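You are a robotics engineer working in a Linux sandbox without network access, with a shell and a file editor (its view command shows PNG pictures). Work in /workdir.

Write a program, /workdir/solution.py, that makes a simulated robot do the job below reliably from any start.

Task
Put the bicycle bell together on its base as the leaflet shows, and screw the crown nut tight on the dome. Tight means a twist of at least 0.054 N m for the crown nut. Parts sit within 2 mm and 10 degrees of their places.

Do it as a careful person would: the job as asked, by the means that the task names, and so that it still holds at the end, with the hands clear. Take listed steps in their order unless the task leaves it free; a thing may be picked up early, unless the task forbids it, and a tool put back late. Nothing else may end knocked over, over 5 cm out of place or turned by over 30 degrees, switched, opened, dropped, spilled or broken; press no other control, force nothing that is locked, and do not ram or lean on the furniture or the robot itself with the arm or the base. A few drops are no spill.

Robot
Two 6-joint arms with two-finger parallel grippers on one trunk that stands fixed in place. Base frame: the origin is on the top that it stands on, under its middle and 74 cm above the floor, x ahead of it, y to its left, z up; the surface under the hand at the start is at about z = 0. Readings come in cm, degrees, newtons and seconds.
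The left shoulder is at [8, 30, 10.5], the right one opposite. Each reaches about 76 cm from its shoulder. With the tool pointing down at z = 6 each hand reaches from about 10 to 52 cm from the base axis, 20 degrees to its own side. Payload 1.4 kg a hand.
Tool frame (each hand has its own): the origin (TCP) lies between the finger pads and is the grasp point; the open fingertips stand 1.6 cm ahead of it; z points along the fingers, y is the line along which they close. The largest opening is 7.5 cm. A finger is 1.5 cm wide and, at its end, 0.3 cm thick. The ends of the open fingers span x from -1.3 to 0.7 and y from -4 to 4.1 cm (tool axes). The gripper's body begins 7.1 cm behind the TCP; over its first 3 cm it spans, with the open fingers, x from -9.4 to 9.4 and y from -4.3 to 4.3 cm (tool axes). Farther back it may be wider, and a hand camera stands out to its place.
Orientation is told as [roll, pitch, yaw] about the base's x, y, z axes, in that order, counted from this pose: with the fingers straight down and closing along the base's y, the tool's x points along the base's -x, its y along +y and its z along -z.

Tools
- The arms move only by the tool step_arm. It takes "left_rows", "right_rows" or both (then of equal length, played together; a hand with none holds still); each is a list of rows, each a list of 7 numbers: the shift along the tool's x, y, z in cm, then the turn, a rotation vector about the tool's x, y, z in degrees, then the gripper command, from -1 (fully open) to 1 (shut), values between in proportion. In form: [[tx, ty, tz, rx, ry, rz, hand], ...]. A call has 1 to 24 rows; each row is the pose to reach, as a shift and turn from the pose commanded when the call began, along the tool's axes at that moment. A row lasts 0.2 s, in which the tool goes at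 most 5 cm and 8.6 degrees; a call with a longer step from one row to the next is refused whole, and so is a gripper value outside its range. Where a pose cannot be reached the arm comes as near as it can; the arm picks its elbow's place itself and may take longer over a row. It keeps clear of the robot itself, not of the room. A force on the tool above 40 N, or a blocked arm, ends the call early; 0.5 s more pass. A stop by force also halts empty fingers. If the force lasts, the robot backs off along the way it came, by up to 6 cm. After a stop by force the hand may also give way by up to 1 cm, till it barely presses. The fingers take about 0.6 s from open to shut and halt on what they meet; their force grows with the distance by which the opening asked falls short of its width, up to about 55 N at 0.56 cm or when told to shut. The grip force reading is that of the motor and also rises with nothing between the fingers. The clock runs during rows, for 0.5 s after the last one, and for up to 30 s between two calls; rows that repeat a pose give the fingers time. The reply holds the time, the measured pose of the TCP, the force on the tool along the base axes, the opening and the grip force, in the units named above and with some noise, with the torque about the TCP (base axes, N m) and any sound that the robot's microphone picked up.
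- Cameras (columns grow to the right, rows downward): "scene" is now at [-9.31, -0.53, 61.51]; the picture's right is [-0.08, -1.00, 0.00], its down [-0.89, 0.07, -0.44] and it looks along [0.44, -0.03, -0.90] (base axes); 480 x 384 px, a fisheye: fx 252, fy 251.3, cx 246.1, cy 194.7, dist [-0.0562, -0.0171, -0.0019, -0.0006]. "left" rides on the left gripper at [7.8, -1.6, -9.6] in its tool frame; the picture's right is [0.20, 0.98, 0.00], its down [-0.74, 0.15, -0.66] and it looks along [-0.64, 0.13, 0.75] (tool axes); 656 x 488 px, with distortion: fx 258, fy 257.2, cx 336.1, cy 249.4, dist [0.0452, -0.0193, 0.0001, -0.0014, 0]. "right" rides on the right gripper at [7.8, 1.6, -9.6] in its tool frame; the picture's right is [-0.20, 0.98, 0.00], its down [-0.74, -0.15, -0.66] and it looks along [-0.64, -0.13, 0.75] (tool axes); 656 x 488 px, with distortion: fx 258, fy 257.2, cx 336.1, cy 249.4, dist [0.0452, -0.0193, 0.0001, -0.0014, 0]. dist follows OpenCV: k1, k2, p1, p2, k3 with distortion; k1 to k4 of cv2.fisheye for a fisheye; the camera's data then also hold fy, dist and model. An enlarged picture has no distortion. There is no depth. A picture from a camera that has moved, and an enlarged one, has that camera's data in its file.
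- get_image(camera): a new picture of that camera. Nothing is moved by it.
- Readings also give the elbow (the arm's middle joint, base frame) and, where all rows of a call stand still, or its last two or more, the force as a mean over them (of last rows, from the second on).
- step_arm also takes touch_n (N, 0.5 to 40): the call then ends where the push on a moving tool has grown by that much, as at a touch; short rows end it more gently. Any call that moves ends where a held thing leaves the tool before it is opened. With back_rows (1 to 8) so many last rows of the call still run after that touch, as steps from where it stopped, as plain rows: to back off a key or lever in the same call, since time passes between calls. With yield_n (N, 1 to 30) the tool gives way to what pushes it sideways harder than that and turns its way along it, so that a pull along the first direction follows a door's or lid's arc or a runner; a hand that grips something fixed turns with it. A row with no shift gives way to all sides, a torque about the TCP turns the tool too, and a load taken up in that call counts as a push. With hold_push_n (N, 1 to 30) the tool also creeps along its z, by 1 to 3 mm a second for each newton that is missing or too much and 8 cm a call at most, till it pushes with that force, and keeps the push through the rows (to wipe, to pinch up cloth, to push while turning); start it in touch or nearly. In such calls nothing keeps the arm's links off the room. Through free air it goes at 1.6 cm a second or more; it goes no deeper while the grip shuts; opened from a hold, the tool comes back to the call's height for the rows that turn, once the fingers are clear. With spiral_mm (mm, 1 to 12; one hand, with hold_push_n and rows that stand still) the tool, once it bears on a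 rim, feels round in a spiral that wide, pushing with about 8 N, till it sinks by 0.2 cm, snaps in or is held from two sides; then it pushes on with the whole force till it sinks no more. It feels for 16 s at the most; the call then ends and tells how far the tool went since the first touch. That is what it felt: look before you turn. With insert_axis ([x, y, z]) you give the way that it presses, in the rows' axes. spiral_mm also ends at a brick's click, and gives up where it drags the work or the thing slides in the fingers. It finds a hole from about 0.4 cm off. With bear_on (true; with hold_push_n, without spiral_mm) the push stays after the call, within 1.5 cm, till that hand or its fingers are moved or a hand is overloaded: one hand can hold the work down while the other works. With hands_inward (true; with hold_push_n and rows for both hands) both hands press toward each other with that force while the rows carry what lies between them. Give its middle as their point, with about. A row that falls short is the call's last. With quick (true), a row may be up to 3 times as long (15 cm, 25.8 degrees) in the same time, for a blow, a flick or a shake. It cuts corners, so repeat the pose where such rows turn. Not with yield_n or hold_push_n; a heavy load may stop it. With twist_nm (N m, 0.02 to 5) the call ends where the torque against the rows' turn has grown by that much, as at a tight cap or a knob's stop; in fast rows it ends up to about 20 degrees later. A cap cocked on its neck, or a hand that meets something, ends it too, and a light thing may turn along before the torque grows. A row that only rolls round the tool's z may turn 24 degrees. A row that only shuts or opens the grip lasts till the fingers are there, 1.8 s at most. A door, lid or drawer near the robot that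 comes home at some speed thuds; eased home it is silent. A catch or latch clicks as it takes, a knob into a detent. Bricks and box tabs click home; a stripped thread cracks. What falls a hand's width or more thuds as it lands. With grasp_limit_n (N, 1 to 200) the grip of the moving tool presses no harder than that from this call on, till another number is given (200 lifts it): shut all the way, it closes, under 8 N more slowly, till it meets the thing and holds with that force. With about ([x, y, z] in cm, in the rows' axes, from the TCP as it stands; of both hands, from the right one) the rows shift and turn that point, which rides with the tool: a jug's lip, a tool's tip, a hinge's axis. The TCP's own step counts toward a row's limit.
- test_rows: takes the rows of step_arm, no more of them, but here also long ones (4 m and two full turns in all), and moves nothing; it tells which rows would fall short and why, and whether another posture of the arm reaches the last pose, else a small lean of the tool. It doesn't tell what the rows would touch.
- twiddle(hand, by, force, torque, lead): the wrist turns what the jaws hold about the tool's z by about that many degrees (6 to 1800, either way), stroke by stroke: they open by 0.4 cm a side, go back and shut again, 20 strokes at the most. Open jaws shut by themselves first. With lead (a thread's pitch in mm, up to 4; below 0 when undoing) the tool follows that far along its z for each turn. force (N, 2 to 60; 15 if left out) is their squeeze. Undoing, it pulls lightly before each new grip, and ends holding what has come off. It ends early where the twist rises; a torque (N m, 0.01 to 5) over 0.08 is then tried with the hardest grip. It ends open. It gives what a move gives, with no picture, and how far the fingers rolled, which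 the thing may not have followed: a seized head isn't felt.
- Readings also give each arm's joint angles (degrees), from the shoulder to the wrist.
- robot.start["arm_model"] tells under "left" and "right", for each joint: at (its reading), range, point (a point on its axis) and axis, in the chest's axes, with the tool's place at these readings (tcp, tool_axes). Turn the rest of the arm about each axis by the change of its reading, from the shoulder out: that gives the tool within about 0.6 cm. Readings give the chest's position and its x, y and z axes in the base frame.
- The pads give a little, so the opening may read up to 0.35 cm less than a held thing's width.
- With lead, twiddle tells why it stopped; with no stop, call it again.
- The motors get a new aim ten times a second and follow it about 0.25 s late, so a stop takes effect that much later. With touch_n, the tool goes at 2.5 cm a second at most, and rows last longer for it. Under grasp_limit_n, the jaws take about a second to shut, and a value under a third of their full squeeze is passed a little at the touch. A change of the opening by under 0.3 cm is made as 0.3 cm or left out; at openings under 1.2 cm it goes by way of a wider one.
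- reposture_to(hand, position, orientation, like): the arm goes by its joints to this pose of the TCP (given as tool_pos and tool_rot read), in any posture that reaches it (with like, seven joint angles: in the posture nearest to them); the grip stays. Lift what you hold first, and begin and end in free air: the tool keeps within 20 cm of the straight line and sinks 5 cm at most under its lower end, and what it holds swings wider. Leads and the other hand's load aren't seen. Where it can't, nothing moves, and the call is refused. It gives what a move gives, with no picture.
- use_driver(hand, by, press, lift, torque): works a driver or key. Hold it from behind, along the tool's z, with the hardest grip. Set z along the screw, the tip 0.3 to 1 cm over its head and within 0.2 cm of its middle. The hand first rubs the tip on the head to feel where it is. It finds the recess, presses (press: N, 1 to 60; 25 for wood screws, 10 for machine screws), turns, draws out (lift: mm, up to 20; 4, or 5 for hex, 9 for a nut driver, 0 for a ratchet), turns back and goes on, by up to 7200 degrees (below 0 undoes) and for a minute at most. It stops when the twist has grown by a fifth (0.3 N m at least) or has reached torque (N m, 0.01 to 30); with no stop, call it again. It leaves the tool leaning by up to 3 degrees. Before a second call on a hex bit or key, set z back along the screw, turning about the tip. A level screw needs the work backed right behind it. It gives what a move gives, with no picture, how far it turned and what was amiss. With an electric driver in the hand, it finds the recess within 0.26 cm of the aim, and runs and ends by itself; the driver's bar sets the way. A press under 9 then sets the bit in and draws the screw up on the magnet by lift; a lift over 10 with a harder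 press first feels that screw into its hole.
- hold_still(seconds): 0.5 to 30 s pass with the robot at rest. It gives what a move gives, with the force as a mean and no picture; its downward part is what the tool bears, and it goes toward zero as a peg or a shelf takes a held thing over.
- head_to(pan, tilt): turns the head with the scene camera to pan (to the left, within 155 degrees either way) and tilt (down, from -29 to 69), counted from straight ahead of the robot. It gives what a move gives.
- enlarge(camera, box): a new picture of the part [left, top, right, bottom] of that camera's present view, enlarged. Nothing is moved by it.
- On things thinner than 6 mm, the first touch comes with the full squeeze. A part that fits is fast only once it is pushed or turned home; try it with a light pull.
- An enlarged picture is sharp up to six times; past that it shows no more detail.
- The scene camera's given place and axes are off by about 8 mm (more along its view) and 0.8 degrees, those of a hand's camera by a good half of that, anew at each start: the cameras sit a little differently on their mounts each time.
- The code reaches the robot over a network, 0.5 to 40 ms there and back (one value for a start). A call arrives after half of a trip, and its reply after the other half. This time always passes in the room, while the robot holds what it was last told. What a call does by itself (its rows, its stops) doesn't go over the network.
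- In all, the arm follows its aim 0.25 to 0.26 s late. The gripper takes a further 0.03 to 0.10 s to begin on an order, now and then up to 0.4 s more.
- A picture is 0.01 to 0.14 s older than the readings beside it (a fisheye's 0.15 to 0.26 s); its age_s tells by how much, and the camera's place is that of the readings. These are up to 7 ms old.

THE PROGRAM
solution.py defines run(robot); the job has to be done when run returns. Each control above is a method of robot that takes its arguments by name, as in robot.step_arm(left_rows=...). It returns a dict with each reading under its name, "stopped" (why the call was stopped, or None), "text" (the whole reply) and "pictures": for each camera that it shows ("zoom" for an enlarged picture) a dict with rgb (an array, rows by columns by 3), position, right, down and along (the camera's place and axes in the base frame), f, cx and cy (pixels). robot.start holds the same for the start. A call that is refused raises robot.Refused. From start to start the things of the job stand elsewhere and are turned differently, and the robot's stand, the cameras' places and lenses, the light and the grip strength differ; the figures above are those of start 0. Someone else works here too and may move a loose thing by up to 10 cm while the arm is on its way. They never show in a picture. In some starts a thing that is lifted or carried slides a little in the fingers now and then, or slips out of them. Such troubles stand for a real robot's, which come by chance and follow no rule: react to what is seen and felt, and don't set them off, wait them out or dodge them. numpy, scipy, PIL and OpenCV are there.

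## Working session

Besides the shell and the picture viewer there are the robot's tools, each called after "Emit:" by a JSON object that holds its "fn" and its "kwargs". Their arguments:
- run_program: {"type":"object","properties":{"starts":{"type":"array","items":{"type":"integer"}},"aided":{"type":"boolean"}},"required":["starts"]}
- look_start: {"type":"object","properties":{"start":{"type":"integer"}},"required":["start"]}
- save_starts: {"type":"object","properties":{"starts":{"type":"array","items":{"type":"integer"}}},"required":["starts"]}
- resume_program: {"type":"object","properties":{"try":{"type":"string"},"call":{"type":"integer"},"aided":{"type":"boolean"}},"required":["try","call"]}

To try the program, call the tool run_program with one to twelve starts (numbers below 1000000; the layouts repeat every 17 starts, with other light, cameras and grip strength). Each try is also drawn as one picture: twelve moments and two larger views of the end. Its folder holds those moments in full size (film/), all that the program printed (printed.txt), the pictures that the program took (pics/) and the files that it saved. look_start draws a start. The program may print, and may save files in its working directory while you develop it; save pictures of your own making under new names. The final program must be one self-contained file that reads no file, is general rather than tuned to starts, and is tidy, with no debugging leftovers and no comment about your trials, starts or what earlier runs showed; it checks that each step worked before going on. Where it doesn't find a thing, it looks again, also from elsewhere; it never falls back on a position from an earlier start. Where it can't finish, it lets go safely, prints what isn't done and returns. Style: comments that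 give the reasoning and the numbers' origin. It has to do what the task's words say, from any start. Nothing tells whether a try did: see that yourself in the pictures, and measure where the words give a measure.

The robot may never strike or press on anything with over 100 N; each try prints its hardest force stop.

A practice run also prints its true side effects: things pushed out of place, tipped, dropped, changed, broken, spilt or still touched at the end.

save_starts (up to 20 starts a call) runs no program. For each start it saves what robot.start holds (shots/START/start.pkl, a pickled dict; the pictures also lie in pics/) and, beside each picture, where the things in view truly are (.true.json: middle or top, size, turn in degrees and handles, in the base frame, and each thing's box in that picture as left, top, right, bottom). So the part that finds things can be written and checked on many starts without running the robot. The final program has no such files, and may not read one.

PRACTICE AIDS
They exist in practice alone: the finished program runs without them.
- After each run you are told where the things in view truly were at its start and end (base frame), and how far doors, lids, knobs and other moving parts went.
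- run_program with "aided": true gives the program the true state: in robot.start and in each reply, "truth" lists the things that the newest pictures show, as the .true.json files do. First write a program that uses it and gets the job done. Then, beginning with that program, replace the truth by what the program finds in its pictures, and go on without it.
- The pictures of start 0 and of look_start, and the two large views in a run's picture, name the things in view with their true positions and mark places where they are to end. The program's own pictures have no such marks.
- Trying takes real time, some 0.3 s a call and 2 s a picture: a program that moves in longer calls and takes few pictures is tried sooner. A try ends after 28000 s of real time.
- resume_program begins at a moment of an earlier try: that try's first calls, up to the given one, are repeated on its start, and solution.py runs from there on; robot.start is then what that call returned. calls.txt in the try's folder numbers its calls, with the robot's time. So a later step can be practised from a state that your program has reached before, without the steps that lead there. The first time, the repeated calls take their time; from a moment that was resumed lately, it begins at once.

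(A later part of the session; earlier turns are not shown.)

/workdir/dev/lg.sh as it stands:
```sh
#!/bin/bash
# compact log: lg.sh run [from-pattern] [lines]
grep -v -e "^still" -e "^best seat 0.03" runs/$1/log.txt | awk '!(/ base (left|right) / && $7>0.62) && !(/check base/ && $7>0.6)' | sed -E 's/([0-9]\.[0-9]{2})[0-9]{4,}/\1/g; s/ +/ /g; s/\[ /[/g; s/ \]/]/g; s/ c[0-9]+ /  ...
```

```bash
cd /workdir && cat src/30_vision.py src/35_find.py
```

```text
# ----------------------------------------------------------------------------------------------
# Pictures, and fitting solids to the edges in them.
# ----------------------------------------------------------------------------------------------

def camera_pose(data):
    axes = np.stack([data["right"], data["down"], data["along"]], 1)
    return pose(data["position"], Rotation.from_matrix(axes).as_matrix())


def box_around(lens, camera, point, span):
    """The box in a camera's own, distorted view that covers `span` cm to each side of the point, or None."""
    seen = apply(inv(camera), point)
    if seen[2] < 0.3 * norm(seen):
        return None
    K = np.array([[lens["f"], 0, lens["cx"]], [0, lens.get("fy", lens["f"]), lens["cy"]], [0, 0, 1.0]])
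    project = cv2.fisheye.projectPoints if lens.get("model") == "fisheye" else cv2.projectPoints
    middle = project(seen[None, None], np.zeros(3), np.zeros(3), K, np.array(lens["dist"], float))[0].ravel()
    size = np.array(lens["rgb"].shape[1::-1])
    if (middle < 10).any() or (middle > size - 10).any():
        return None
    # Pictures are sharp up to six times, so a smaller box would show nothing more.
    half = np.clip(span * lens["f"] / seen[2] * size / size[1], size / 12, size / 2)
    middle = np.clip(middle, half, size - half)
    return [int(v) for v in np.r_[middle - half, middle + half]]


class Picture:
    """An enlarged picture, which has no distortion; `camera` is the best guess of its camera's pose."""

    def __init__(self, data, camera, cast=(0.0, 0.0)):
        self.rgb = np.asarray(data["rgb"], np.float32)
        self.height, self.width = self.rgb.shape[:2]
        self.f = np.array([data["f"], data.get("fy", data["f"])], float)
        self.centre = np.array([data["cx"], data["cy"]], float)
        self.camera, self.cast = camera, cast
        self.maps = {}

    def pixels(self, points):
        return self.project(apply(inv(self.camera), points))

    def ground(self, pixels, height):
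        """Where the pixels' rays meet the level plane at that height."""
        rays = self.rays(pixels) @ self.camera[:3, :3].T
        return self.camera[:3, 3] + rays * (height - self.camera[2, 3]) / np.minimum(rays[..., 2:], -1e-3)

    def project(self, points):
        return points[..., :2] / np.maximum(points[..., 2:], 1e-3) * self.f + self.centre

    def rays(self, pixels):
        flat = (np.asarray(pixels, float) - self.centre) / self.f
        return np.concatenate([flat, np.ones_like(flat[..., :1])], -1)

    def inside(self, pixels, margin=0):
        return ((pixels >= margin) & (pixels <= np.array([self.width, self.height]) - 1 - margin)).all(-1)

    def read(self, pixels, image=None):
        grid = pixels.reshape(len(pixels), -1, 2).astype(np.float32)
        image = self.rgb if image is None else image
        values = cv2.remap(image, grid, None, cv2.INTER_LINEAR, borderMode=cv2.BORDER_REPLICATE)
        return values.reshape(pixels.shape[:-1] + image.shape[2:])


def enlarged(robot, name, lens, camera, cast, point, span):
    """A new, enlarged picture around the point, or None if that is out of the camera's view."""
    box = box_around(lens, camera, point, span)
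    return box and Picture(robot.enlarge(camera=name, box=box)["pictures"]["zoom"], camera, cast)


def hidden(points, triangles, slack=0.03):
    """Which points lie behind one of the triangles, as seen from the origin."""
    normal = np.cross(triangles[:, 1] - triangles[:, 0], triangles[:, 2] - triangles[:, 0])
    reach = (normal * triangles[:, 0]).sum(1)
    facing = (reach < -1e-9) & (triangles[:, :, 2].min(1) > 0.1)
    triangles, normal, reach = triangles[facing], normal[facing], reach[facing]
    corners = (triangles[..., :2] / triangles[..., 2:]).astype(np.float32)
    flat = (points[:, :2] / points[:, 2:]).astype(np.float32)
    low, high = corners.min(1), corners.max(1)
    u, v = flat[:, :1], flat[:, 1:]
    i, j = np.nonzero((u >= low[:, 0]) & (u <= high[:, 0]) & (v >= low[:, 1]) & (v <= high[:, 1]))
    a = corners[j] - flat[i, None]
    b = np.roll(a, -1, 1)
    within = (a[..., 0] * b[..., 1] - a[..., 1] * b[..., 0] <= 0).all(1)
    i, j = i[within], j[within]
    behind = ((points[i] * normal[j]).sum(1) - reach[j]) / norm(normal[j], axis=1) < -slack / 3
    behind &= (1 - reach[j] / np.minimum((points[i] * normal[j]).sum(1), -1e-12)) * points[i, 2] > slack
    result = np.zeros(len(points), bool)
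    result[i[behind]] = True
    return result


def in_sight(camera, points, screens):
    """Which points, given in the room's axes, the screens leave open to a camera with that pose."""
    return ~hidden(apply(inv(camera), points), apply(inv(camera), screens.triangles))


def visible_edges(picture, solid, T, screens=None, count=400):
    """About `count` points on the edges that show: their edge, share along it, place, and normal in the picture."""
    view = inv(picture.camera)
    T = view @ T
    ends = apply(T, solid.ends)
    facing = np.einsum("ekj,ej->ek", solid.normals @ T[:3, :3].T, ends.mean(1)) < 0
    shows = np.where(solid.sharp, facing.any(1), facing[:, 0] != facing[:, 1]) & (ends[:, :, 2].min(1) > 1)
    pixels = picture.project(ends)
    shows &= (pixels.max(1) > 0).all(1) & (pixels.min(1) < (picture.width, picture.height)).all(1)
    edges = np.nonzero(shows)[0]
    run = pixels[edges, 1] - pixels[edges, 0]
    length = norm(run, axis=1)
    total = np.cumsum(np.minimum(length, 2 * picture.width))
    if not len(edges) or total[-1] < 8:
        return np.zeros(0, int), np.zeros(0), np.zeros((0, 3)), np.zeros((0, 2))
    step = max(2.0, total[-1] / (1.5 * count))
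    marks = np.arange(step / 2, total[-1], step)
    k = np.searchsorted(total, marks)
    share = 1 - (total[k] - marks) / np.diff(total, prepend=0)[k]
    edges = edges[k]
    points = solid.ends[edges, 0] * (1 - share[:, None]) + solid.ends[edges, 1] * share[:, None]
    seen = apply(T, points)
    triangles = apply(T, solid.triangles)
    if screens is not None:
        triangles = np.concatenate([triangles, apply(view, screens.triangles)])
    good = picture.inside(picture.project(seen), 3) & ~hidden(seen, triangles)
    across = unit(run[k][:, ::-1] * (1, -1))
    return edges[good], share[good], points[good], across[good]


def edge_candidates(picture, pixels, across, reach, blur):
    """For each pixel, the three clearest edges within `reach` along its normal: distances and weights."""
    pad = int(3 * blur + 2)
    steps = np.arange(-reach - pad, reach + pad + 1.0)
    along = across[:, ::-1] * (1, -1)
    grid = (pixels[:, None, None] + steps[None, :, None, None] * across[:, None, None]
            + np.arange(-2.0, 2.1)[None, None, :, None] * along[:, None, None] * min(blur, 1.0))
    profile = picture.read(grid).mean(2)
    k = np.arange(-pad + 1, pad)
    bell = np.exp(-0.5 * (k / blur) ** 2)
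    slope = cv2.filter2D(profile, -1, (k * bell / np.abs(k * bell).sum() * 2)[None].astype(np.float32))
    shade = cv2.filter2D(profile, -1, (bell / bell.sum())[None].astype(np.float32)).mean(2) + 25.0
    power = norm(slope, axis=2)
    left, middle, right = power[:, pad - 1:-pad - 1], power[:, pad:-pad], power[:, pad + 1:-pad + 1]
    contrast = np.where((middle > left) & (middle >= right), middle / shade[:, pad:-pad], 0)
    place = steps[pad:-pad] + 0.5 * (left - right) / np.minimum(left - 2 * middle + right, -1e-6)
    best = np.argsort(-contrast, 1)[:, :3]
    contrast, place = np.take_along_axis(contrast, best, 1), np.take_along_axis(place, best, 1)
    # Grain makes steps of up to about 4 % of the brightness; an edge of 25 % is as sure as any.
    weight = np.clip((contrast - 0.04) / 0.21, 0, 1) * np.minimum(1, 2.5 * contrast / np.maximum(contrast[:, :1], 1e-6))
    return np.where(weight > 0, place, 1e3), weight


def match(distance, weight, moved, width):
    """Takes the likeliest candidate of each edge point; gives its distance and a weight that drops outliers."""
    gap = distance - moved[:, None]
    merit = weight / (1 + (gap / width) ** 2) ** 2
    best = merit.argmax(1)[:, None]
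    return np.take_along_axis(gap, best, 1)[:, 0], np.take_along_axis(merit, best, 1)[:, 0]


def pixel_rates(picture, T, points, across):
    """How far each edge point moves along its normal per cm of shift and degree of turn in the solid's axes."""
    T = inv(picture.camera) @ T
    seen = apply(T, points)
    pull = across * picture.f / seen[:, 2:]
    pull = np.c_[pull, -(pull * seen[:, :2]).sum(1) / seen[:, 2]] @ T[:3, :3]
    return np.c_[pull, np.radians(np.cross(points, pull))]


class Fit:
    """A fitted pose, the share of the solid's visible edges that the picture bears out, and their number."""

    def __init__(self, T, support=0.0, count=0, covariance=None):
        self.T, self.support, self.count, self.covariance, self.score = T, support, count, covariance, 0.0
        self.pictures = None


def refine(pictures, solid, T, doubt, screens=None, prior=None, reaches=(10, 5, 3), count=400):
    """Fits a pose to the pictures' edges. `doubt` says how far it may lie from `prior`, along and about the room's axes."""
    prior = T if prior is None else prior
    axes = np.kron(np.eye(2), prior[:3, :3])
    stiffness = axes.T @ np.diag(np.asarray(doubt, float) ** -2.0) @ axes
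    for reach in reaches:
        views = []
        for picture in pictures:
            _, _, points, across = visible_edges(picture, solid, T, screens, count)
            if len(points) >= 12:
                pixels = picture.pixels(apply(T, points))
                found = edge_candidates(picture, pixels, across, reach, 1.0 if reach < 6 else 1.5)
                views.append((picture, points, across, pixels, *found))
        if not views:
            return Fit(T)
        for width in np.geomspace(reach * 0.6, max(reach * 0.25, 1.0), 6):
            H, pull, borne = stiffness.copy(), stiffness @ offset(T, prior), []
            for picture, points, across, pixels, distance, weight in views:
                moved = ((picture.pixels(apply(T, points)) - pixels) * across).sum(1)
                gap, merit = match(distance, weight, moved, width)
                J = pixel_rates(picture, T, points, across)
                # Neighbouring edge points err alike, so all of them count as some 60 measurements of 0.5 px.
                W = merit * min(1.0, 60.0 / len(points)) / 0.5 ** 2
                H, pull = H + (J.T * W) @ J, pull + (J.T * W) @ gap
                borne.append(match(distance, np.sqrt(weight), moved, 2.0)[1])
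            step = np.linalg.solve(H, pull)
            T = T @ pose(step[:3], step[3:])
    borne = np.concatenate(borne)
    return Fit(T, borne.mean(), len(borne), inv(H))


def edge_maps(picture, shrink):
    """For eight directions, how clearly an edge with that normal passes each pixel of the shrunken picture."""
    if shrink not in picture.maps:
        small = cv2.resize(picture.rgb, None, fx=1 / shrink, fy=1 / shrink, interpolation=cv2.INTER_AREA)
        tones = np.log(cv2.GaussianBlur(small, (0, 0), 0.7) + 25.0)
        du, dv = (cv2.Sobel(tones, -1, *d, scale=0.25) for d in ((1, 0), (0, 1)))
        power = (du * du + dv * dv).sum(2) + 1e-9
        clear = np.clip((np.sqrt(power) - 0.04) / 0.2, 0, 1)
        maps = []
        for angle in np.arange(8) * np.pi / 8:
            share = ((du * np.cos(angle) + dv * np.sin(angle)) ** 2).sum(2) / power
            response = (clear * share ** 4).astype(np.float32)
            # Less the surroundings' mean, so that a patch full of edges doesn't match everything.
            maps.append(cv2.GaussianBlur(response, (0, 0), 0.8) - 0.7 * cv2.blur(response, (13, 13)))
        picture.maps[shrink] = maps
    return picture.maps[shrink]


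def sweep(picture, solid, T, shifts, screens, shrink):
    """How well the solid's edges, moved by each of the shifts, meet the picture's; and how many edge points show."""
    _, _, points, across = visible_edges(picture, solid, T, screens, 200)
    if len(points) < 12:
        return np.zeros(shifts.shape[:-1]), 0
    middle = apply(T, solid.middle())
    moves = (picture.pixels(middle + shifts) - picture.pixels(middle)) / shrink
    r = int(min(np.abs(moves).max(), picture.width / shrink)) + 2
    maps = [np.pad(m, r + 1) for m in edge_maps(picture, shrink)]
    cells = np.round((picture.pixels(apply(T, points)) + 0.5) / shrink - 0.5).astype(int) + 1
    bins = np.round(np.arctan2(across[:, 1], across[:, 0]) * 8 / np.pi).astype(int) % 8
    score = sum(maps[k][v:v + 2 * r + 1, u:u + 2 * r + 1] for (u, v), k in zip(cells, bins)) / len(points)
    return picture.read(moves + r, score), len(points)


def search(pictures, solid, guesses, spans, doubt, screens=None, tries=4, rough=False):
    """Fits near each guess, which may be off by up to the two or three vectors in `spans`. The best fit comes first.

    Rough guesses, 10 degrees apart, are compared with coarser pictures, and only unlike ones are followed up.
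    """
    middle, starts = apply(guesses[0], solid.middle()), []
    scales = np.array([picture.f[0] / max(norm(middle - picture.camera[:3, 3]), 1.0) for picture in pictures])
    shrinks = np.clip(scales * solid.size() / (40 if rough else 70), 1, 8 if rough else 4).astype(int)
    step = (shrinks / scales).min()
    marks = [np.linspace(-1, 1, 2 * int(norm(span) / step) + 3) for span in spans]
    shares = np.stack(np.meshgrid(*marks, indexing="ij"), -1)
    shifts = shares @ np.array(spans, float)
    for T in guesses:
        scores, counts = zip(*(sweep(p, solid, T, shifts, screens, shrink) for p, shrink in zip(pictures, shrinks)))
        score = np.average(scores, 0, np.sqrt(counts) + 1e-6) * (1 - 0.1 * (shares ** 2).sum(-1))
        peaks = score >= maximum_filter(score, 5)
        starts += [(score[peaks][k], shifted(T, shifts[peaks][k])) for k in np.argsort(-score[peaks])[:tries]]
    chosen = []
    for _, T in sorted(starts, key=lambda start: -start[0]):
        gaps = (offset(other, T) for other in chosen)
        if not rough or all(norm(gap[3:]) > 25 or norm(gap[:3]) > 0.4 * solid.size() for gap in gaps):
            chosen.append(T)
        if len(chosen) == tries:
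            break
    reaches = (2 + 2 * shrinks.max(), *([7] if shrinks.max() > 4 else []), 4, 3)
    return sorted((refine(pictures, solid, T, doubt, screens, reaches=reaches, count=250) for T in chosen),
                  key=lambda fit: -fit.support)


def flat(radius):
    """Spans for a search along the ground."""
    return np.eye(3)[:2] * radius


# ----------------------------------------------------------------------------------------------
# Finding a part in a picture: colour says where to look, edges say what lies there and how.
# ----------------------------------------------------------------------------------------------

def colour_cast(picture, board):
    """What light and camera add to the colours, judged by the board's."""
    grid = np.array(list(product(np.linspace(-1, 1, 21), repeat=2))) * BOARD_HALF
    pixels = picture.pixels(apply(board, at_height(grid, BOARD_TOP)))
    tones = np.log(picture.read(pixels) + 8.0)
    casts = tones[:, ::2] - tones[:, 1:2] - WOOD
    casts = casts[picture.inside(pixels) & (norm(casts, axis=1) < 0.17)]
    return np.median(casts, 0) if len(casts) > 20 else np.zeros(2)


def tinted(picture, colour, girth):
    """The picture shrunk until `girth` cm make 8 pixels, as 1 where it has that colour; and how far it was shrunk."""
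    middle = picture.ground(np.array([picture.width, picture.height]) / 2, 1.0)
    shrink = max(1.0, girth * picture.f[0] / apply(inv(picture.camera), middle)[2] / 8)
    tones = np.log(cv2.resize(picture.rgb, None, fx=1 / shrink, fy=1 / shrink, interpolation=cv2.INTER_AREA) + 8.0)
    # A median follows the step between table and board, and passes over what is as small as the thing sought.
    light = tones.mean(2) - cv2.medianBlur(np.uint8(40 * tones.mean(2)), 19) / 40
    tints = np.dstack([tones[..., ::2] - tones[..., 1:2] - picture.cast, light])
    return ((tints > colour[0]) & (tints < colour[1])).all(2).astype(np.float32), shrink


def silhouette(picture, solid):
    corners = apply(inv(picture.camera), solid.triangles)
    facing = (np.cross(corners[:, 1], corners[:, 2]) * corners[:, 0]).sum(1) < 0
    corners = picture.project(corners[facing & (corners[..., 2].min(1) > 1)])
    corners = corners[(corners.max(1) > 0).all(1) & (corners.min(1) < (picture.width, picture.height)).all(1)]
    mask = np.zeros(picture.rgb.shape[:2], np.float32)
    for triangle in corners.astype(np.int32):
        cv2.fillConvexPoly(mask, triangle, 1)
    return cv2.dilate(mask, np.ones((7, 7), np.uint8))


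def patches(picture, colour, girth, screens=None):
    """Where patches of that colour and about that many cm across stand out: (clearness, pixel), the clearest first."""
    mask, shrink = tinted(picture, colour, girth)
    if screens is not None:
        mask *= 1 - cv2.resize(silhouette(picture, screens), mask.shape[::-1], interpolation=cv2.INTER_AREA)
    near, far = (cv2.GaussianBlur(mask, (0, 0), blur, borderType=cv2.BORDER_REPLICATE) for blur in (2.5, 6.0))
    score = near - 1.3 * far
    rows, columns = np.nonzero((score >= maximum_filter(score, 9)) & (score > 0.04))
    return sorted(zip(score[rows, columns], (np.c_[columns, rows] + 0.5) * shrink), key=lambda patch: -patch[0])


def judge(pictures, part, fit, screens):
    """Scores a fit by the edges that it explains, less those it doesn't, and by the part's colour.

    A part that is there scores 0.6 to 1.5. Parts mostly lie upright, which settles close calls.
    """
    for picture in pictures:
        dots = apply(fit.T, part.dots[::3])
        pixels = picture.pixels(dots)
        pixels = pixels[picture.inside(pixels) & in_sight(picture.camera, dots, screens)]
        mask, shrink = tinted(picture, part.colour, part.girth)
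        colour = picture.read((pixels + 0.5) / shrink - 0.5, mask).mean() if len(pixels) else 0.0
        # Asked for that many points, visible_edges gives one every 2 pixels.
        length = 2 * len(visible_edges(picture, part.solid, fit.T, screens, 10000)[0])
        length *= apply(inv(picture.camera), dots[0])[2] / picture.f[0]
        support = fit.support - (0.35 if tilt_of(fit.T) < 30 else 0.4)
        fit.score += support * np.sqrt(length / part.size) * min(1.0, 0.1 + 2.5 * colour) / len(pictures)
    return fit


def identify(picture, part, point, radius, screens):
    """How the part may lie, if it rests within `radius` of a point on the floor. The likeliest fit comes first."""
    fits = []
    for rest in part.rests:
        fits += search([picture], part.solid, shifted(part.lying(rest), point), flat(radius), (0.6, 0.6, 0.6, 5, 5, 10),
                       screens, tries=2, rough=True)
    return sorted((judge([picture], part, fit, screens) for fit in fits), key=lambda fit: -fit.score)


def lean_of(part, T):
    """The turn, in the room's axes, that would lay the part on the nearest of its resting faces."""
    ups = np.concatenate([part.spins[:, :3, :3] @ rest for rest in part.rests]) @ T[:3, :3].T
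    return turn_between(ups[ups[:, 2].argmax()], UP)


def polish(picture, part, fit, screens, room):
    """Finds out whether the part lies flat or leans on something, such as the board's edge."""
    middle = apply(fit.T, part.middle)
    flat_down = swung(fit.T, middle, lean_of(part, fit.T))
    fits = []
    for turn in room.leanings(part, room.grounded(part, flat_down, picture.camera[:3, 3])):
        give = 3.0 if turn.any() else 0.1
        fits += search([picture], part.solid, [swung(flat_down, middle, turn)], flat(0.3), (0.6, 0.6, 0.6, give, give, 8),
                       screens, tries=1)
    best = max(fits, key=lambda fit: fit.support - 0.001 * norm(lean_of(part, fit.T)))
    if best.support < 0.7:
        # It may lean on something else than the floor.
        guesses = [fit.T] + [swung(flat_down, middle, np.r_[turn, 0]) for turn in circle(18, n=6)]
        free = search([picture], part.solid, guesses, flat(0.3), (0.6, 0.6, 0.6, 10, 10, 10), screens)[0]
        best = free if free.support > best.support + 0.1 else best
    return judge([picture], part, best, screens)
```

```bash
cd /workdir && cat dev/x3.py dev/lc.sh dev/env.py dev/g3.py; wc -l dev/fake.py; ls dev runs
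```

```text
import pickle,time
np.set_printoptions(precision=2,suppress=True,linewidth=200)
LOGF=open('log.txt','w'); NN=[0]; SIGHTS=open('sights.pkl','wb'); TRAIL=[]
def log(*a): print(*a,file=LOGF,flush=True)
def bgr(pic,gamma=.7): return np.clip((pic.rgb/255)**gamma*255,0,255).astype(np.uint8)[:,:,::-1].copy()
def rpy_of(T): return Rotation.from_matrix(T[:3,:3]@FINGERS_DOWN).as_euler('xyz',degrees=True).round(0)
_read=Arm.read
def _read2(self,reply):
    _read(self,reply); TRAIL.append((self.side,self.angles.copy(),reply.get('time_s',0)))
    if 'sound' in reply['text']: log('SOUND',[l for l in reply['text'].split('\n') if 'sound' in l])
Arm.read=_read2
def note(*w):
    if len(w)>2 and isinstance(w[2],Fit):
        f=w[2]; NN[0]+=1; log(f'#{NN[0]} t{TRAIL[-1][2]:.0f} c{time.process_time():.0f}',w[0],w[1],f'sup {f.support:.2f} n {f.count}',offset(w[3],f.T))
        if len(w)>7:
            a=w[7]; pickle.dump((a.side,a.angles,a.tool,f.T,w[3],f.covariance,f.support,TRAIL[:]),SIGHTS); SIGHTS.flush(); del TRAIL[:-1]
        if len(w)>4 and (w[0]!='base' or f.support<.6) and not (w[0]=='watch' and f.support>.7 and NN[0]%4):
            for k,pic in enumerate(w[4]):
                im=bgr(pic); P=visible_edges(pic,w[5],f.T,w[6],250)[2]
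                for u in np.round(pic.pixels(apply(f.T,P))).astype(int): im[u[1],u[0]]=(0,255,0)
                cv2.imwrite(f'n{NN[0]:03d}_{k}.jpg',im,[1,90])
            pickle.dump(([(p.camera,p.f,p.centre,p.cast) for p in w[4]],w[1],f.T,w[3]),open(f'n{NN[0]:03d}.pkl','wb'))
    elif w[0]=='PLAN':
        h=w[2]; log('PLAN',w[1],h.arm.side,round(h.merit,2),h.start[:3,3],f't{tilt_of(h.start):.0f}',rpy_of(h.start@inv(h.held)),'TURN' if h.goal is None else rpy_of(h.goal@inv(h.held)),apply(inv(h.held),(0.06,0,TIP)))
    elif w[0]=='stopped': log('stopped',[l for l in w[1].split('\n') if not l.startswith(('left_','right_','chest','head'))])
    else: log(*w)
def truth(robot,name): return ([t for t in robot.start['truth'] if t['name']==name]+[None])[0]
#!/bin/bash
# more compact: no base lines, no repeated stops
W=${W:-165} dev/lg.sh $1 "$2" 2000 | grep -v -e "^#.* base \(left\|right\) sup 0.[6-9]" -e "scan bell dome" -e "^EARLIER" | awk '!(/^stopped/ && p ~ /^stopped/){print} {p=$0}' | head -${3:-80}
import sys,glob,pickle,json,time,os; sys.path.insert(0,'/workdir')
from mont import mont
for f in sorted(glob.glob('/workdir/src/*.py')): exec(compile(open(f).read(),f,'exec'))
exec(open('/workdir/dev/tools.py').read()); exec(open('/workdir/dev/calib2.py').read())
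np.set_printoptions(precision=3,suppress=True,linewidth=170)
def P_(n,camera=None):
    p=load(n)
    if 'dist' in p and p.get('model')!='fisheye':
        K=np.array([[p['f'],0,p['cx']],[0,p['fy'],p['cy']],[0,0,1.]]); p['rgb']=cv2.undistort(p['rgb'],K,np.array(p['dist'],float))
    return Picture(p,camera_pose(p) if camera is None else camera)
class Fake:
    def __init__(s,st): s.start=pickle.load(open(f'/workdir/shots/{st}/start.pkl','rb'))
_small={}
def noted(run,n):
    """pictures of note n of a run, with the cameras as the program had them"""
    cams,name,T,T0=pickle.load(open(f'{run}/n{n:03d}.pkl','rb'))[:4]
    if run not in _small:
        fs=sorted(glob.glob(run+'/pics/*_zoom.png')); _small[run]=(fs,np.array([cv2.resize((cv2.imread(f)/255.)**.7,(40,30),interpolation=cv2.INTER_AREA).ravel() if cv2.imread(f) is not None else 0 for f in fs]))
    fs,S=_small[run]; out=[]
    for k,c in enumerate(cams):
        im=cv2.resize(cv2.imread(f'{run}/n{n:03d}_{k}.jpg')/255.,(40,30),interpolation=cv2.INTER_AREA).ravel()
        out.append(P_(fs[np.abs(S-im).sum(1).argmin()],c[0]))
    return out,T,T0
SURVEY=sorted(glob.glob('/workdir/runs/019_start*'))
def survey(d):
    out,TR=pickle.load(open(d+'/survey.pkl','rb')); pics=[]
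    for n,(kind,data,cam) in enumerate(out):
        data=dict(data,rgb=cv2.imread(f'{d}/s{n:02d}.png')[:,:,::-1]); p=Picture(data,cam); p.kind=kind; p.data=data; pics.append(p)
    st=int(d.split('start')[1])%17
    for c in('scene','left','right'):
        for x in json.load(open(f'/workdir/shots/{st}/pics/000_{c}.true.json'))['things']: TR.setdefault(x['name'],x)
    b=TR['bell base']['centre']; return pics,TR,level(b[0],b[1],7.2)
def true_poses(TR,W):
    def tp(n,z):
        x=TR.get(n); return None if x is None else level(x['centre'][0],x['centre'][1],x['centre'][2]-z,x['yaw'])
    return [W@level(6.5,13.5,-5.5),tp('lever spring',.3),W@level(-1,13.5,-5.7),W@level(-1,8.5,-5.5),tp('rotor arm',.95),W@level(-6.2,-8.5,-5.5),W@level(-6.2,-13.5,-5.5),tp('bell dome',1.07),tp('crown nut',.5)]
__name__='x'; exec(open('/workdir/dev/fake.py').read())
def setup(st,fitted=0):
    S=Sim(st); J=Job(S); J.set_bell(S.W); J.room.board=S.W; pegs=BOARD.dots(.25); J.room.clouds['pegs']=apply(S.W,pegs[pegs[:,2]>BOARD_TOP+.1]); J.leaflet=S.L; J.room.clouds['leaflet']=apply(S.L,LEAFLET.dots(1.))
    for k,(p,T) in enumerate(zip(J.parts,S.T)):
        J.set_place(p,T if k>=fitted else J.seat_of(p))
        if k<fitted: J.fitted.append(p)
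    return S,J
def rpy_of(T): return Rotation.from_matrix(T[:3,:3]@FINGERS_DOWN).as_euler('xyz',degrees=True).round(0)
def why(J,part,T):
    room=J.room
    for arm in J.arms:
        tools=((T@part.spins)[None]@part.grips[:,None]).reshape(-1,4,4); w=np.repeat(part.widths,len(part.spins)); k=np.nonzero(angle_between(tools[:,:3,2],-UP)<43)[0]; n0=len(k)
        k=k[room.headroom(tools[k],w[k]+.7)>.03]; n1=len(k)
        if not n1: print(arm.side,n0,n1); continue
        a=arm.angles_for(tools[k]); l=arm.chain.leeway(a); k,a=k[l>2],a[l>2]; n2=len(k)
        if not n2: print(arm.side,n0,n1,n2); continue
        g=room.gaps(tools[k],w[k],w[k]+.7,part.name); ag=room.arm_gaps(arm,a); print(arm.side,n0,n1,n2,'gap',g.max(),'arm',ag.max(),'both',np.minimum(g,ag).max(),rpy_of(tools[k[np.minimum(g,ag).argmax()]]))
if __name__=='x' and len(sys.argv)>1 and sys.argv[1]=='why':
  for st,k in((10,1),(11,1),(16,4)):
    S,J=setup(st,k); p=J.parts[k]; T=J.places[p]; print(st,p.name,T[:3,3],tilt_of(T),rotvec(T),offset(S.W,T)[:3],'dome',J.places[J.parts[7]][:3,3]); why(J,p,T)
130 dev/fake.py
dev:
a4.py
a7.pkl
a7.py
a7b.py
a7c.py
a7d.py
all020.pkl
base2.pkl
baseT.pkl
build.sh
c_base.py
c_base2.py
c_dome.py
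c_finger.py
c_finger2.py
c_more.py
c_parts.py
c_pegs.py
calib.py
calib2.py
e1.py
e2.py
e3.py
e4.py
e5.py
env.py
f1.py
f2.py
f3.py
f4.py
f5.py
fake.py
finger.pkl
finger2.pkl
g1.py
g2.py
g3.py
kin.py
lc.sh
lg.sh
lib0.py
old_vision.py
s1.py
s2.py
s3.py
s4.py
sc_b.pkl
sol013.py
src_013
src_before_job
t1.py
t1b.py
t2.py
t3.py
tools.py
trail.py
trail2.py
x0.py
x1.py
x2.py
x3.py
x4.py
x5.py
x6.py

runs:
002_start0
003_start0
004_start0
005_start0
006_start0
006_start4
007_start0
007_start1
007_start11
007_start3
007_start4
007_start9
008_start0
009_start0
010_start0
010_start4
010_start9
011_start12
011_start2
012_start12
013_start12
014_start12
015_start12
016_start12
017_start12
018_start12
019_start102
019_start103
019_start105
019_start106
019_start108
019_start109
019_start110
019_start112
019_start113
019_start115
019_start116
019_start118
020_start119
020_start120
020_start121
020_start122
020_start123
020_start124
020_start125
020_start126
020_start128
020_start130
020_start132
020_start133
021_start121
021_start123
021_start124
021_start128
022_start121
022_start130
022_start133
023_start133
```

```bash
cd /workdir && cat dev/fake.py
```

```text
# a crude stand-in for the simulator, to shake out logic and planning faults
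exec(open('/workdir/dev/env.py').read())
def render(items,cam,f,c,size,rng):
    w,h=size; V=inv(cam); zb=np.full(w*h,0.,np.float32); ids=np.full(w*h,-1); tri=np.concatenate([t for t,_ in items]); col=np.concatenate([np.broadcast_to(k,(len(t),3)) for t,k in items])
    n=unit(np.cross(tri[:,1]-tri[:,0],tri[:,2]-tri[:,0])); col=col*(.55+.5*np.clip(n@unit(np.array([-.4,.3,.85])),-.3,1))[:,None]
    t=apply(V,tri); keep=((np.cross(t[:,1],t[:,2])*t[:,0]).sum(1)<-1e-9)&(t[...,2].min(1)>1); t,col=t[keep],col[keep]
    p=(t[...,:2]/t[...,2:]*f+c); lo=np.maximum(np.ceil(p.min(1)),0).astype(int); hi=np.minimum(np.floor(p.max(1)),(w-1,h-1)).astype(int); ok=(hi>=lo).all(1); t,col,p,lo,hi=[a[ok] for a in(t,col,p,lo,hi)]
    # scanlines
    rows=hi[:,1]-lo[:,1]+1; k=np.repeat(np.arange(len(t)),rows); y=lo[k,1]+np.arange(len(k))-np.repeat(np.cumsum(rows)-rows,rows)
    a=p[k]; b=np.roll(a,-1,1); dy=b[...,1]-a[...,1]; s=(y[:,None]-a[...,1])/np.where(np.abs(dy)<1e-9,1e-9,dy); x=a[...,0]+s*(b[...,0]-a[...,0]); v=(s>=0)&(s<=1)
    x0=np.maximum(np.ceil(np.where(v,x,1e9).min(1)),0); x1=np.minimum(np.floor(np.where(v,x,-1e9).max(1)),w-1); m=x1>=x0; k,y,x0,x1=k[m],y[m],x0[m].astype(int),x1[m].astype(int)
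    cnt=x1-x0+1; j=np.repeat(np.arange(len(k)),cnt); X=x0[j]+np.arange(len(j))-np.repeat(np.cumsum(cnt)-cnt,cnt); K=k[j]; Y=y[j]
    N=np.cross(t[:,1]-t[:,0],t[:,2]-t[:,0]); N/=(N*t[:,0]).sum(1)[:,None]; iz=(N[K,0]*(X-c[0])/f+N[K,1]*(Y-c[1])/f+N[K,2]).astype(np.float32); I=Y*w+X
    np.maximum.at(zb,I,iz); m=iz>=zb[I]; ids[I[m]]=K[m]
    im=np.r_[col,[[105,80,62]]][ids].reshape(h,w,3).astype(np.float32)
    return np.clip(cv2.GaussianBlur(im,(0,0),.9)+rng.normal(0,2,(h,w,1)),0,255).astype(np.uint8)
COL=[(190,45,35),(35,33,30),(235,225,200),(60,90,170),(62,64,68),(215,170,50),(215,170,50),(175,185,200),(200,150,40)]
def marks(solid):
    e=solid.ends[(solid.normals[:,0]==solid.normals[:,1]).all(1)]; nz=solid.normals[(solid.normals[:,0]==solid.normals[:,1]).all(1)][:,0,2]; out=[]
    for k in range(0,len(e),24):
        r=e[k:k+24]+UP*nz[k]*.004; t=np.concatenate([np.broadcast_to(r[:,0].mean(0),(24,1,3)),r],1); out.append(t if nz[k]>0 else t[:,::-1])
    return np.concatenate(out) if out else np.zeros((0,3,3))
class Sim:
    class Refused(Exception): pass
    def __init__(s,st,seed=0,slips=(),backlash=0.,moves=()):
        s.start=pickle.load(open(f'/workdir/shots/{st}/start.pkl','rb')); s.rng=np.random.default_rng(seed); s.parts=kit(); s.calls=0; s.slips=dict(slips); s.moves=dict(moves); s.backlash=backlash
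        TR={}
        for d in SURVEY:
            if int(d.split('start')[1])%17==st: TR.update(pickle.load(open(d+'/survey.pkl','rb'))[1])
        for c in('scene','left','right'):
            for x in json.load(open(f'/workdir/shots/{st}/pics/000_{c}.true.json'))['things']: TR.setdefault(x['name'],x)
        b=TR['bell base']['centre']; s.W=level(b[0],b[1],7.2); s.room=Room(); s.room.board=s.room.bell=s.W; L=TR['bell leaflet']; s.L=level(*L['centre'][:2],0,L['yaw']+90)@level(-9.65,0,0)
        s.T=true_poses(TR,s.W)
        for k,p in enumerate(s.parts):
            if s.T[k] is None: s.T[k]=s.W@level(7,1,-6.3,30); print('made up',p.name)
            if k in(1,4,7,8):
                if k==8 and st==13: s.T[k]=swung(s.T[k],apply(s.T[k],p.middle),(90,0,0))
                s.T[k]=s.fall(p,s.T[k])
        s.A={}; s.held={}; s.marks=[marks(p.solid) for p in s.parts]; s.seated=set(); s.roll=0; s.worst={}
        for side in('left','right'):
            a=Arm(s,side); a.state=s.rng.normal(0,1,24)*a.SPREAD*.6*np.r_[np.ones(6),np.zeros(18)]; a.link=a.angles.copy(); a.mount=a.mount@pose(s.rng.normal(0,.2,3),s.rng.normal(0,.3,3)); s.A[side]=a
        s.herr=pose(s.rng.normal(0,.5,3),s.rng.normal(0,.45,3)); s.head=s.start['pictures']['scene']; s.log=print
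        s.static={'base':apply(s.W,BASE.dots(.15)),'leaflet':apply(s.L,LEAFLET.dots(1.)),'mast':MAST.dots(1.)}
    def fall(s,p,T):
        c=apply(T,p.middle); T=swung(T,c,lean_of(p,T)); cm=apply(T,p.dots.mean(0))
        turns=np.array([(*t,0) for l in range(1,37,2) for t in circle(l,n=36)]+[(0,0,0)]); d=(apply(T,p.dots[::2])-cm)@Rotation.from_rotvec(-turns,degrees=True).as_matrix()
        hs=(s.room.bearer(d+cm)-d[...,2]).max(1); k=hs.argmin(); return shifted(swung(T,cm,turns[k]),UP*(hs[k]-cm[2]))
    def tool(s,side): a=s.A[side]; return a.poses_at(a.link)[0]
    def reply(s,stopped=None,text=''):
        r=dict(stopped=stopped,text=text); s.calls+=1
        for side,a in s.A.items():
            r[side+'_tool_pos']=a.reading[:3,3].round(2); r[side+'_tool_rot']=Rotation.from_matrix(a.reading[:3,:3]@FINGERS_DOWN).as_euler('xyz',degrees=True).round(1)
            r[side+'_gripper_width']=a.width; r[side+'_ft_force']=np.zeros(3); r[side+'_ft_torque']=np.array([0,0,.15 if s.held.get(side,(0,))[0]==8 and 8 in s.seated else .02])
        for k in [k for k,(n,d) in s.moves.items() if s.calls>=n]:
            s.T[k]=s.fall(s.parts[k],shifted(s.T[k],s.moves.pop(k)[1])); s.log('SIM moved',k)
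        return r
    def seat(s,k):
        J=type('J',(),dict(parts=s.parts,bell=s.W,places=dict(zip(s.parts,s.T))))(); return Job.seat_of(J,s.parts[k])
    def step_arm(s,left_rows=None,right_rows=None,**o):
        side='left' if left_rows else 'right'; rows=np.array(left_rows or right_rows); a=s.A[side]; base=a.aim; prev=base; assert len(rows)<=24
        for r in rows:
            T=base@pose(r[:3],r[3:6]); d=offset(prev,T); prev=T
            if norm(d[:3])>5 or norm(d[3:])>8.6: raise s.Refused(f'step too long {d}')
        text=''
        for r in rows:
            T=base@pose(r[:3],r[3:6]); ang=a.chain.inverse(T)[0]
            if a.chain.leeway(ang)<0: text='out of reach'; s.log('SIM out of reach',ang); break
            a.aim=T; a.angles=ang+s.rng.normal(0,.02,6); a.reading=a.chain.forward(a.angles)[0][0]; gap=np.r_[s.backlash,0,0,0,0,0]/2; a.link=np.clip(a.link,a.angles-gap,a.angles+gap)
            tool=s.tool(side); want=(1-r[6])*3.75
            if side in s.held:
                k,H=s.held[side]
                if not(k==8 and s.engaged8()): s.T[k]=tool@H
                if want>a.width+.1: del s.held[side]; s.release(k)
                elif k in s.slips and s.T[k][2,3]>6 and s.slips[k]:
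                    how=s.slips[k].pop(0); p=s.parts[k]; del s.held[side]; a.width=0.; a.aim=a.reading
                    while True:
                        spot=apply(s.W,(s.rng.uniform(-14,8),s.rng.uniform(-20,20),-6))
                        if norm(spot-s.W[:3,3]+UP*6)>8 and all(norm(spot[:2]-X[:2,3])>5 for X in s.T): break
                    s.T[k]=s.fall(p,shifted(p.lying(p.rests[how%len(p.rests)],[s.rng.uniform(0,360)])[0],spot)) if how>=0 else s.W@level(0,0,.62)@level(.3,1.2,0,40)
                    s.log('SIM slip',p.name,s.T[k][:3,3],tilt_of(s.T[k])); return s.reply('slipped','the thing left the hand')
            if side not in s.held:
                if want<a.width:
                    for k,p in enumerate(s.parts):
                        d=apply(inv(tool)@s.T[k],p.dots); m=(d[:,2]<TIP)&(d[:,0]<FRONT)&(d[:,0]>np.interp(d[:,2],FINGER[:,0],FINGER[:,1]))&(np.abs(d[:,1])<a.width/2+.05)&(d[:,2]>-3)
                        if m.sum()>2 and want<np.ptp(d[m,1]) and (k==8 or 8 not in s.seated) and (k==8 or not s.engaged8()):
                            y=(d[m,1].max()+d[m,1].min())/2; H=shifted(inv(tool)@s.T[k],(0,-y,0)); s.held[side]=(k,H); want=np.ptp(d[m,1])-.08
                            if k!=8: s.seated.discard(k)
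                            break
                a.width=want
            things=dict(s.static,**{p.name:apply(T,p.dots[::2]) for k,(p,T) in enumerate(zip(s.parts,s.T)) if s.held.get(side,(-1,))[0]!=k}); o_=s.A['left' if side=='right' else 'right']
            things['other']=apply(s.tool(o_.side),BODYDOTS)
            for n,d in things.items():
                d=d[norm(d-tool[:3,3],axis=1)<23]; g=hand_gap(apply(inv(tool),d),a.width,a.width).min(initial=9)
                if g<-.08 and g<s.worst.get((side,n,s.calls//8),0): s.worst[side,n,s.calls//8]=g
            g=s.room.headroom(tool[None],a.width)[0]
            if g<-.05: s.worst[side,'floor',s.calls//8]=g
        return s.reply(None,text)
    def engaged8(s): d=offset(s.seat(8),s.T[8]); return norm(d[:2])<.15 and d[2]<.45
    def release(s,k):
        p=s.parts[k]; S=p.like(min([s.seat(j) for j in ((5,6) if k in(5,6) else (k,))],key=lambda X:norm(X[:3,3]-s.T[k][:3,3])),s.T[k]); m=apply(S,p.holes)-apply(s.T[k],p.holes)
        if k==8 and s.engaged8(): return
        if norm(m[:,:2],axis=1).max()<.12 and -m[:,2].min()<p.rise: s.T[k]=S@level(0,0,0,yaw_of(inv(S)@s.T[k])*(len(p.holes)==1)); s.seated.add(k); s.log('SIM seated',p.name,m.round(2).tolist(),'call',s.calls)
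        else:
            h=apply(s.T[k],p.dots)[:,2].min(); t=tilt_of(s.T[k]); s.T[k]=s.fall(p,s.T[k] if norm(m[0,:2])>6 else shifted(s.T[k],(-9,0,0))); s.log('SIM released',p.name,f'from {h-apply(s.T[k],p.dots)[:,2].min():.1f} tilt {t:.0f} -> {tilt_of(s.T[k]):.0f}')
    def twiddle(s,hand,by,**o):
        a=s.A[hand]; s.held.pop(hand,None); d=offset(s.seat(8),s.T[8]); z=max(0,d[2]-.14); s.T[8]=shifted(s.seat(8),UP*z); a.width=2.2; a.aim=a.reading
        if z==0: s.seated.add(8)
        return s.reply('twist' if z==0 else None,'fingers rolled: 720')
    def hold_still(s,seconds): return s.reply()
    def head_to(s,pan,tilt):
        R=rotmat((0,0,pan))@rotmat((0,tilt,0))@np.array([[0,0,1],[-1,0,0],[0,-1,0.]]); s.head=dict(s.head,position=np.array([-8.5,0,61.8]),right=R[:,0],down=R[:,1],along=R[:,2]); return s.reply()
    def get_image(s,camera): return dict(s.reply(),pictures={camera:s.head})
    def enlarge(s,camera,box):
        L=s.head if camera=='scene' else s.start['pictures'][camera]; cam=camera_pose(L)@s.herr if camera=='scene' else s.tool(camera)@s.A[camera].mount
        K=np.array([[L['f'],0,L['cx']],[0,L['fy'],L['cy']],[0,0,1.]]); l,t,r,b=box; pts=np.array([[[l,(t+b)/2],[r,(t+b)/2],[(l+r)/2,t],[(l+r)/2,b]]],float)
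        u=(cv2.fisheye.undistortPoints if camera=='scene' else cv2.undistortPoints)(pts,K,L['dist']).reshape(-1,2); size=(480,480) if camera=='scene' else (656,489)
        f=size[0]/(u[1,0]-u[0,0]); c=np.array(size)/2-f*np.array([u[:2,0].mean(),u[2:,1].mean()])
        bt=BASE.triangles; plinth=(bt[...,2].max(1)<-.5)&((bt[...,2].max(1)<-3.5)|((np.abs(np.abs(bt[...,1])-3.6).max(1)<.61)))
        items=[(apply(s.W,bt[plinth]),(55,80,115)),(apply(s.W,bt[~plinth]),(200,205,210)),(apply(s.W,BOARD.triangles[:24]),(190,150,103)),(apply(s.W,BOARD.triangles[24:]),(130,95,60)),(apply(s.L,LEAFLET.triangles),(240,220,190))]
        for p,T,k,m in zip(s.parts,s.T,COL,s.marks): items+=[(apply(T,p.solid.triangles),k),(apply(T,m),(15,12,10) if k[0]>70 else (120,120,120))]
        for side,a in s.A.items():
            items.append((apply(s.tool(side),fingers(a.width).triangles),(48,45,45)))
            if camera!=side: items.append((a.solid(a.link).triangles[len(fingers(1).triangles):],(60,58,58)))
        return dict(s.reply(),pictures={'zoom':dict(rgb=render(items,cam,f,c,size,s.rng),f=f,cx=c[0],cy=c[1])})
BODYDOTS=(block(BODY_LOW,BODY_HIGH)+fingers(7.5)).dots(1.5)
if __name__=='__main__':
    import ast; st=int(sys.argv[1]); kw=ast.literal_eval(sys.argv[2]) if len(sys.argv)>2 else {}
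    d=f'/workdir/fk/{st}{kw.pop("tag","")}'; os.system(f'rm -rf {d}; mkdir -p {d}'); os.chdir(d); exec(open('/workdir/dev/x3.py').read())
    S=Sim(st,**kw); S.log=lambda *a:(log(*a),print(*a) if 'seated' not in a[0] else 0); t0=time.time(); run(S)
    print(st,'seated',sorted(S.seated),'calls',S.calls,'time',round(time.time()-t0),'touch',[(k,round(float(v),2)) for k,v in S.worst.items()])
```

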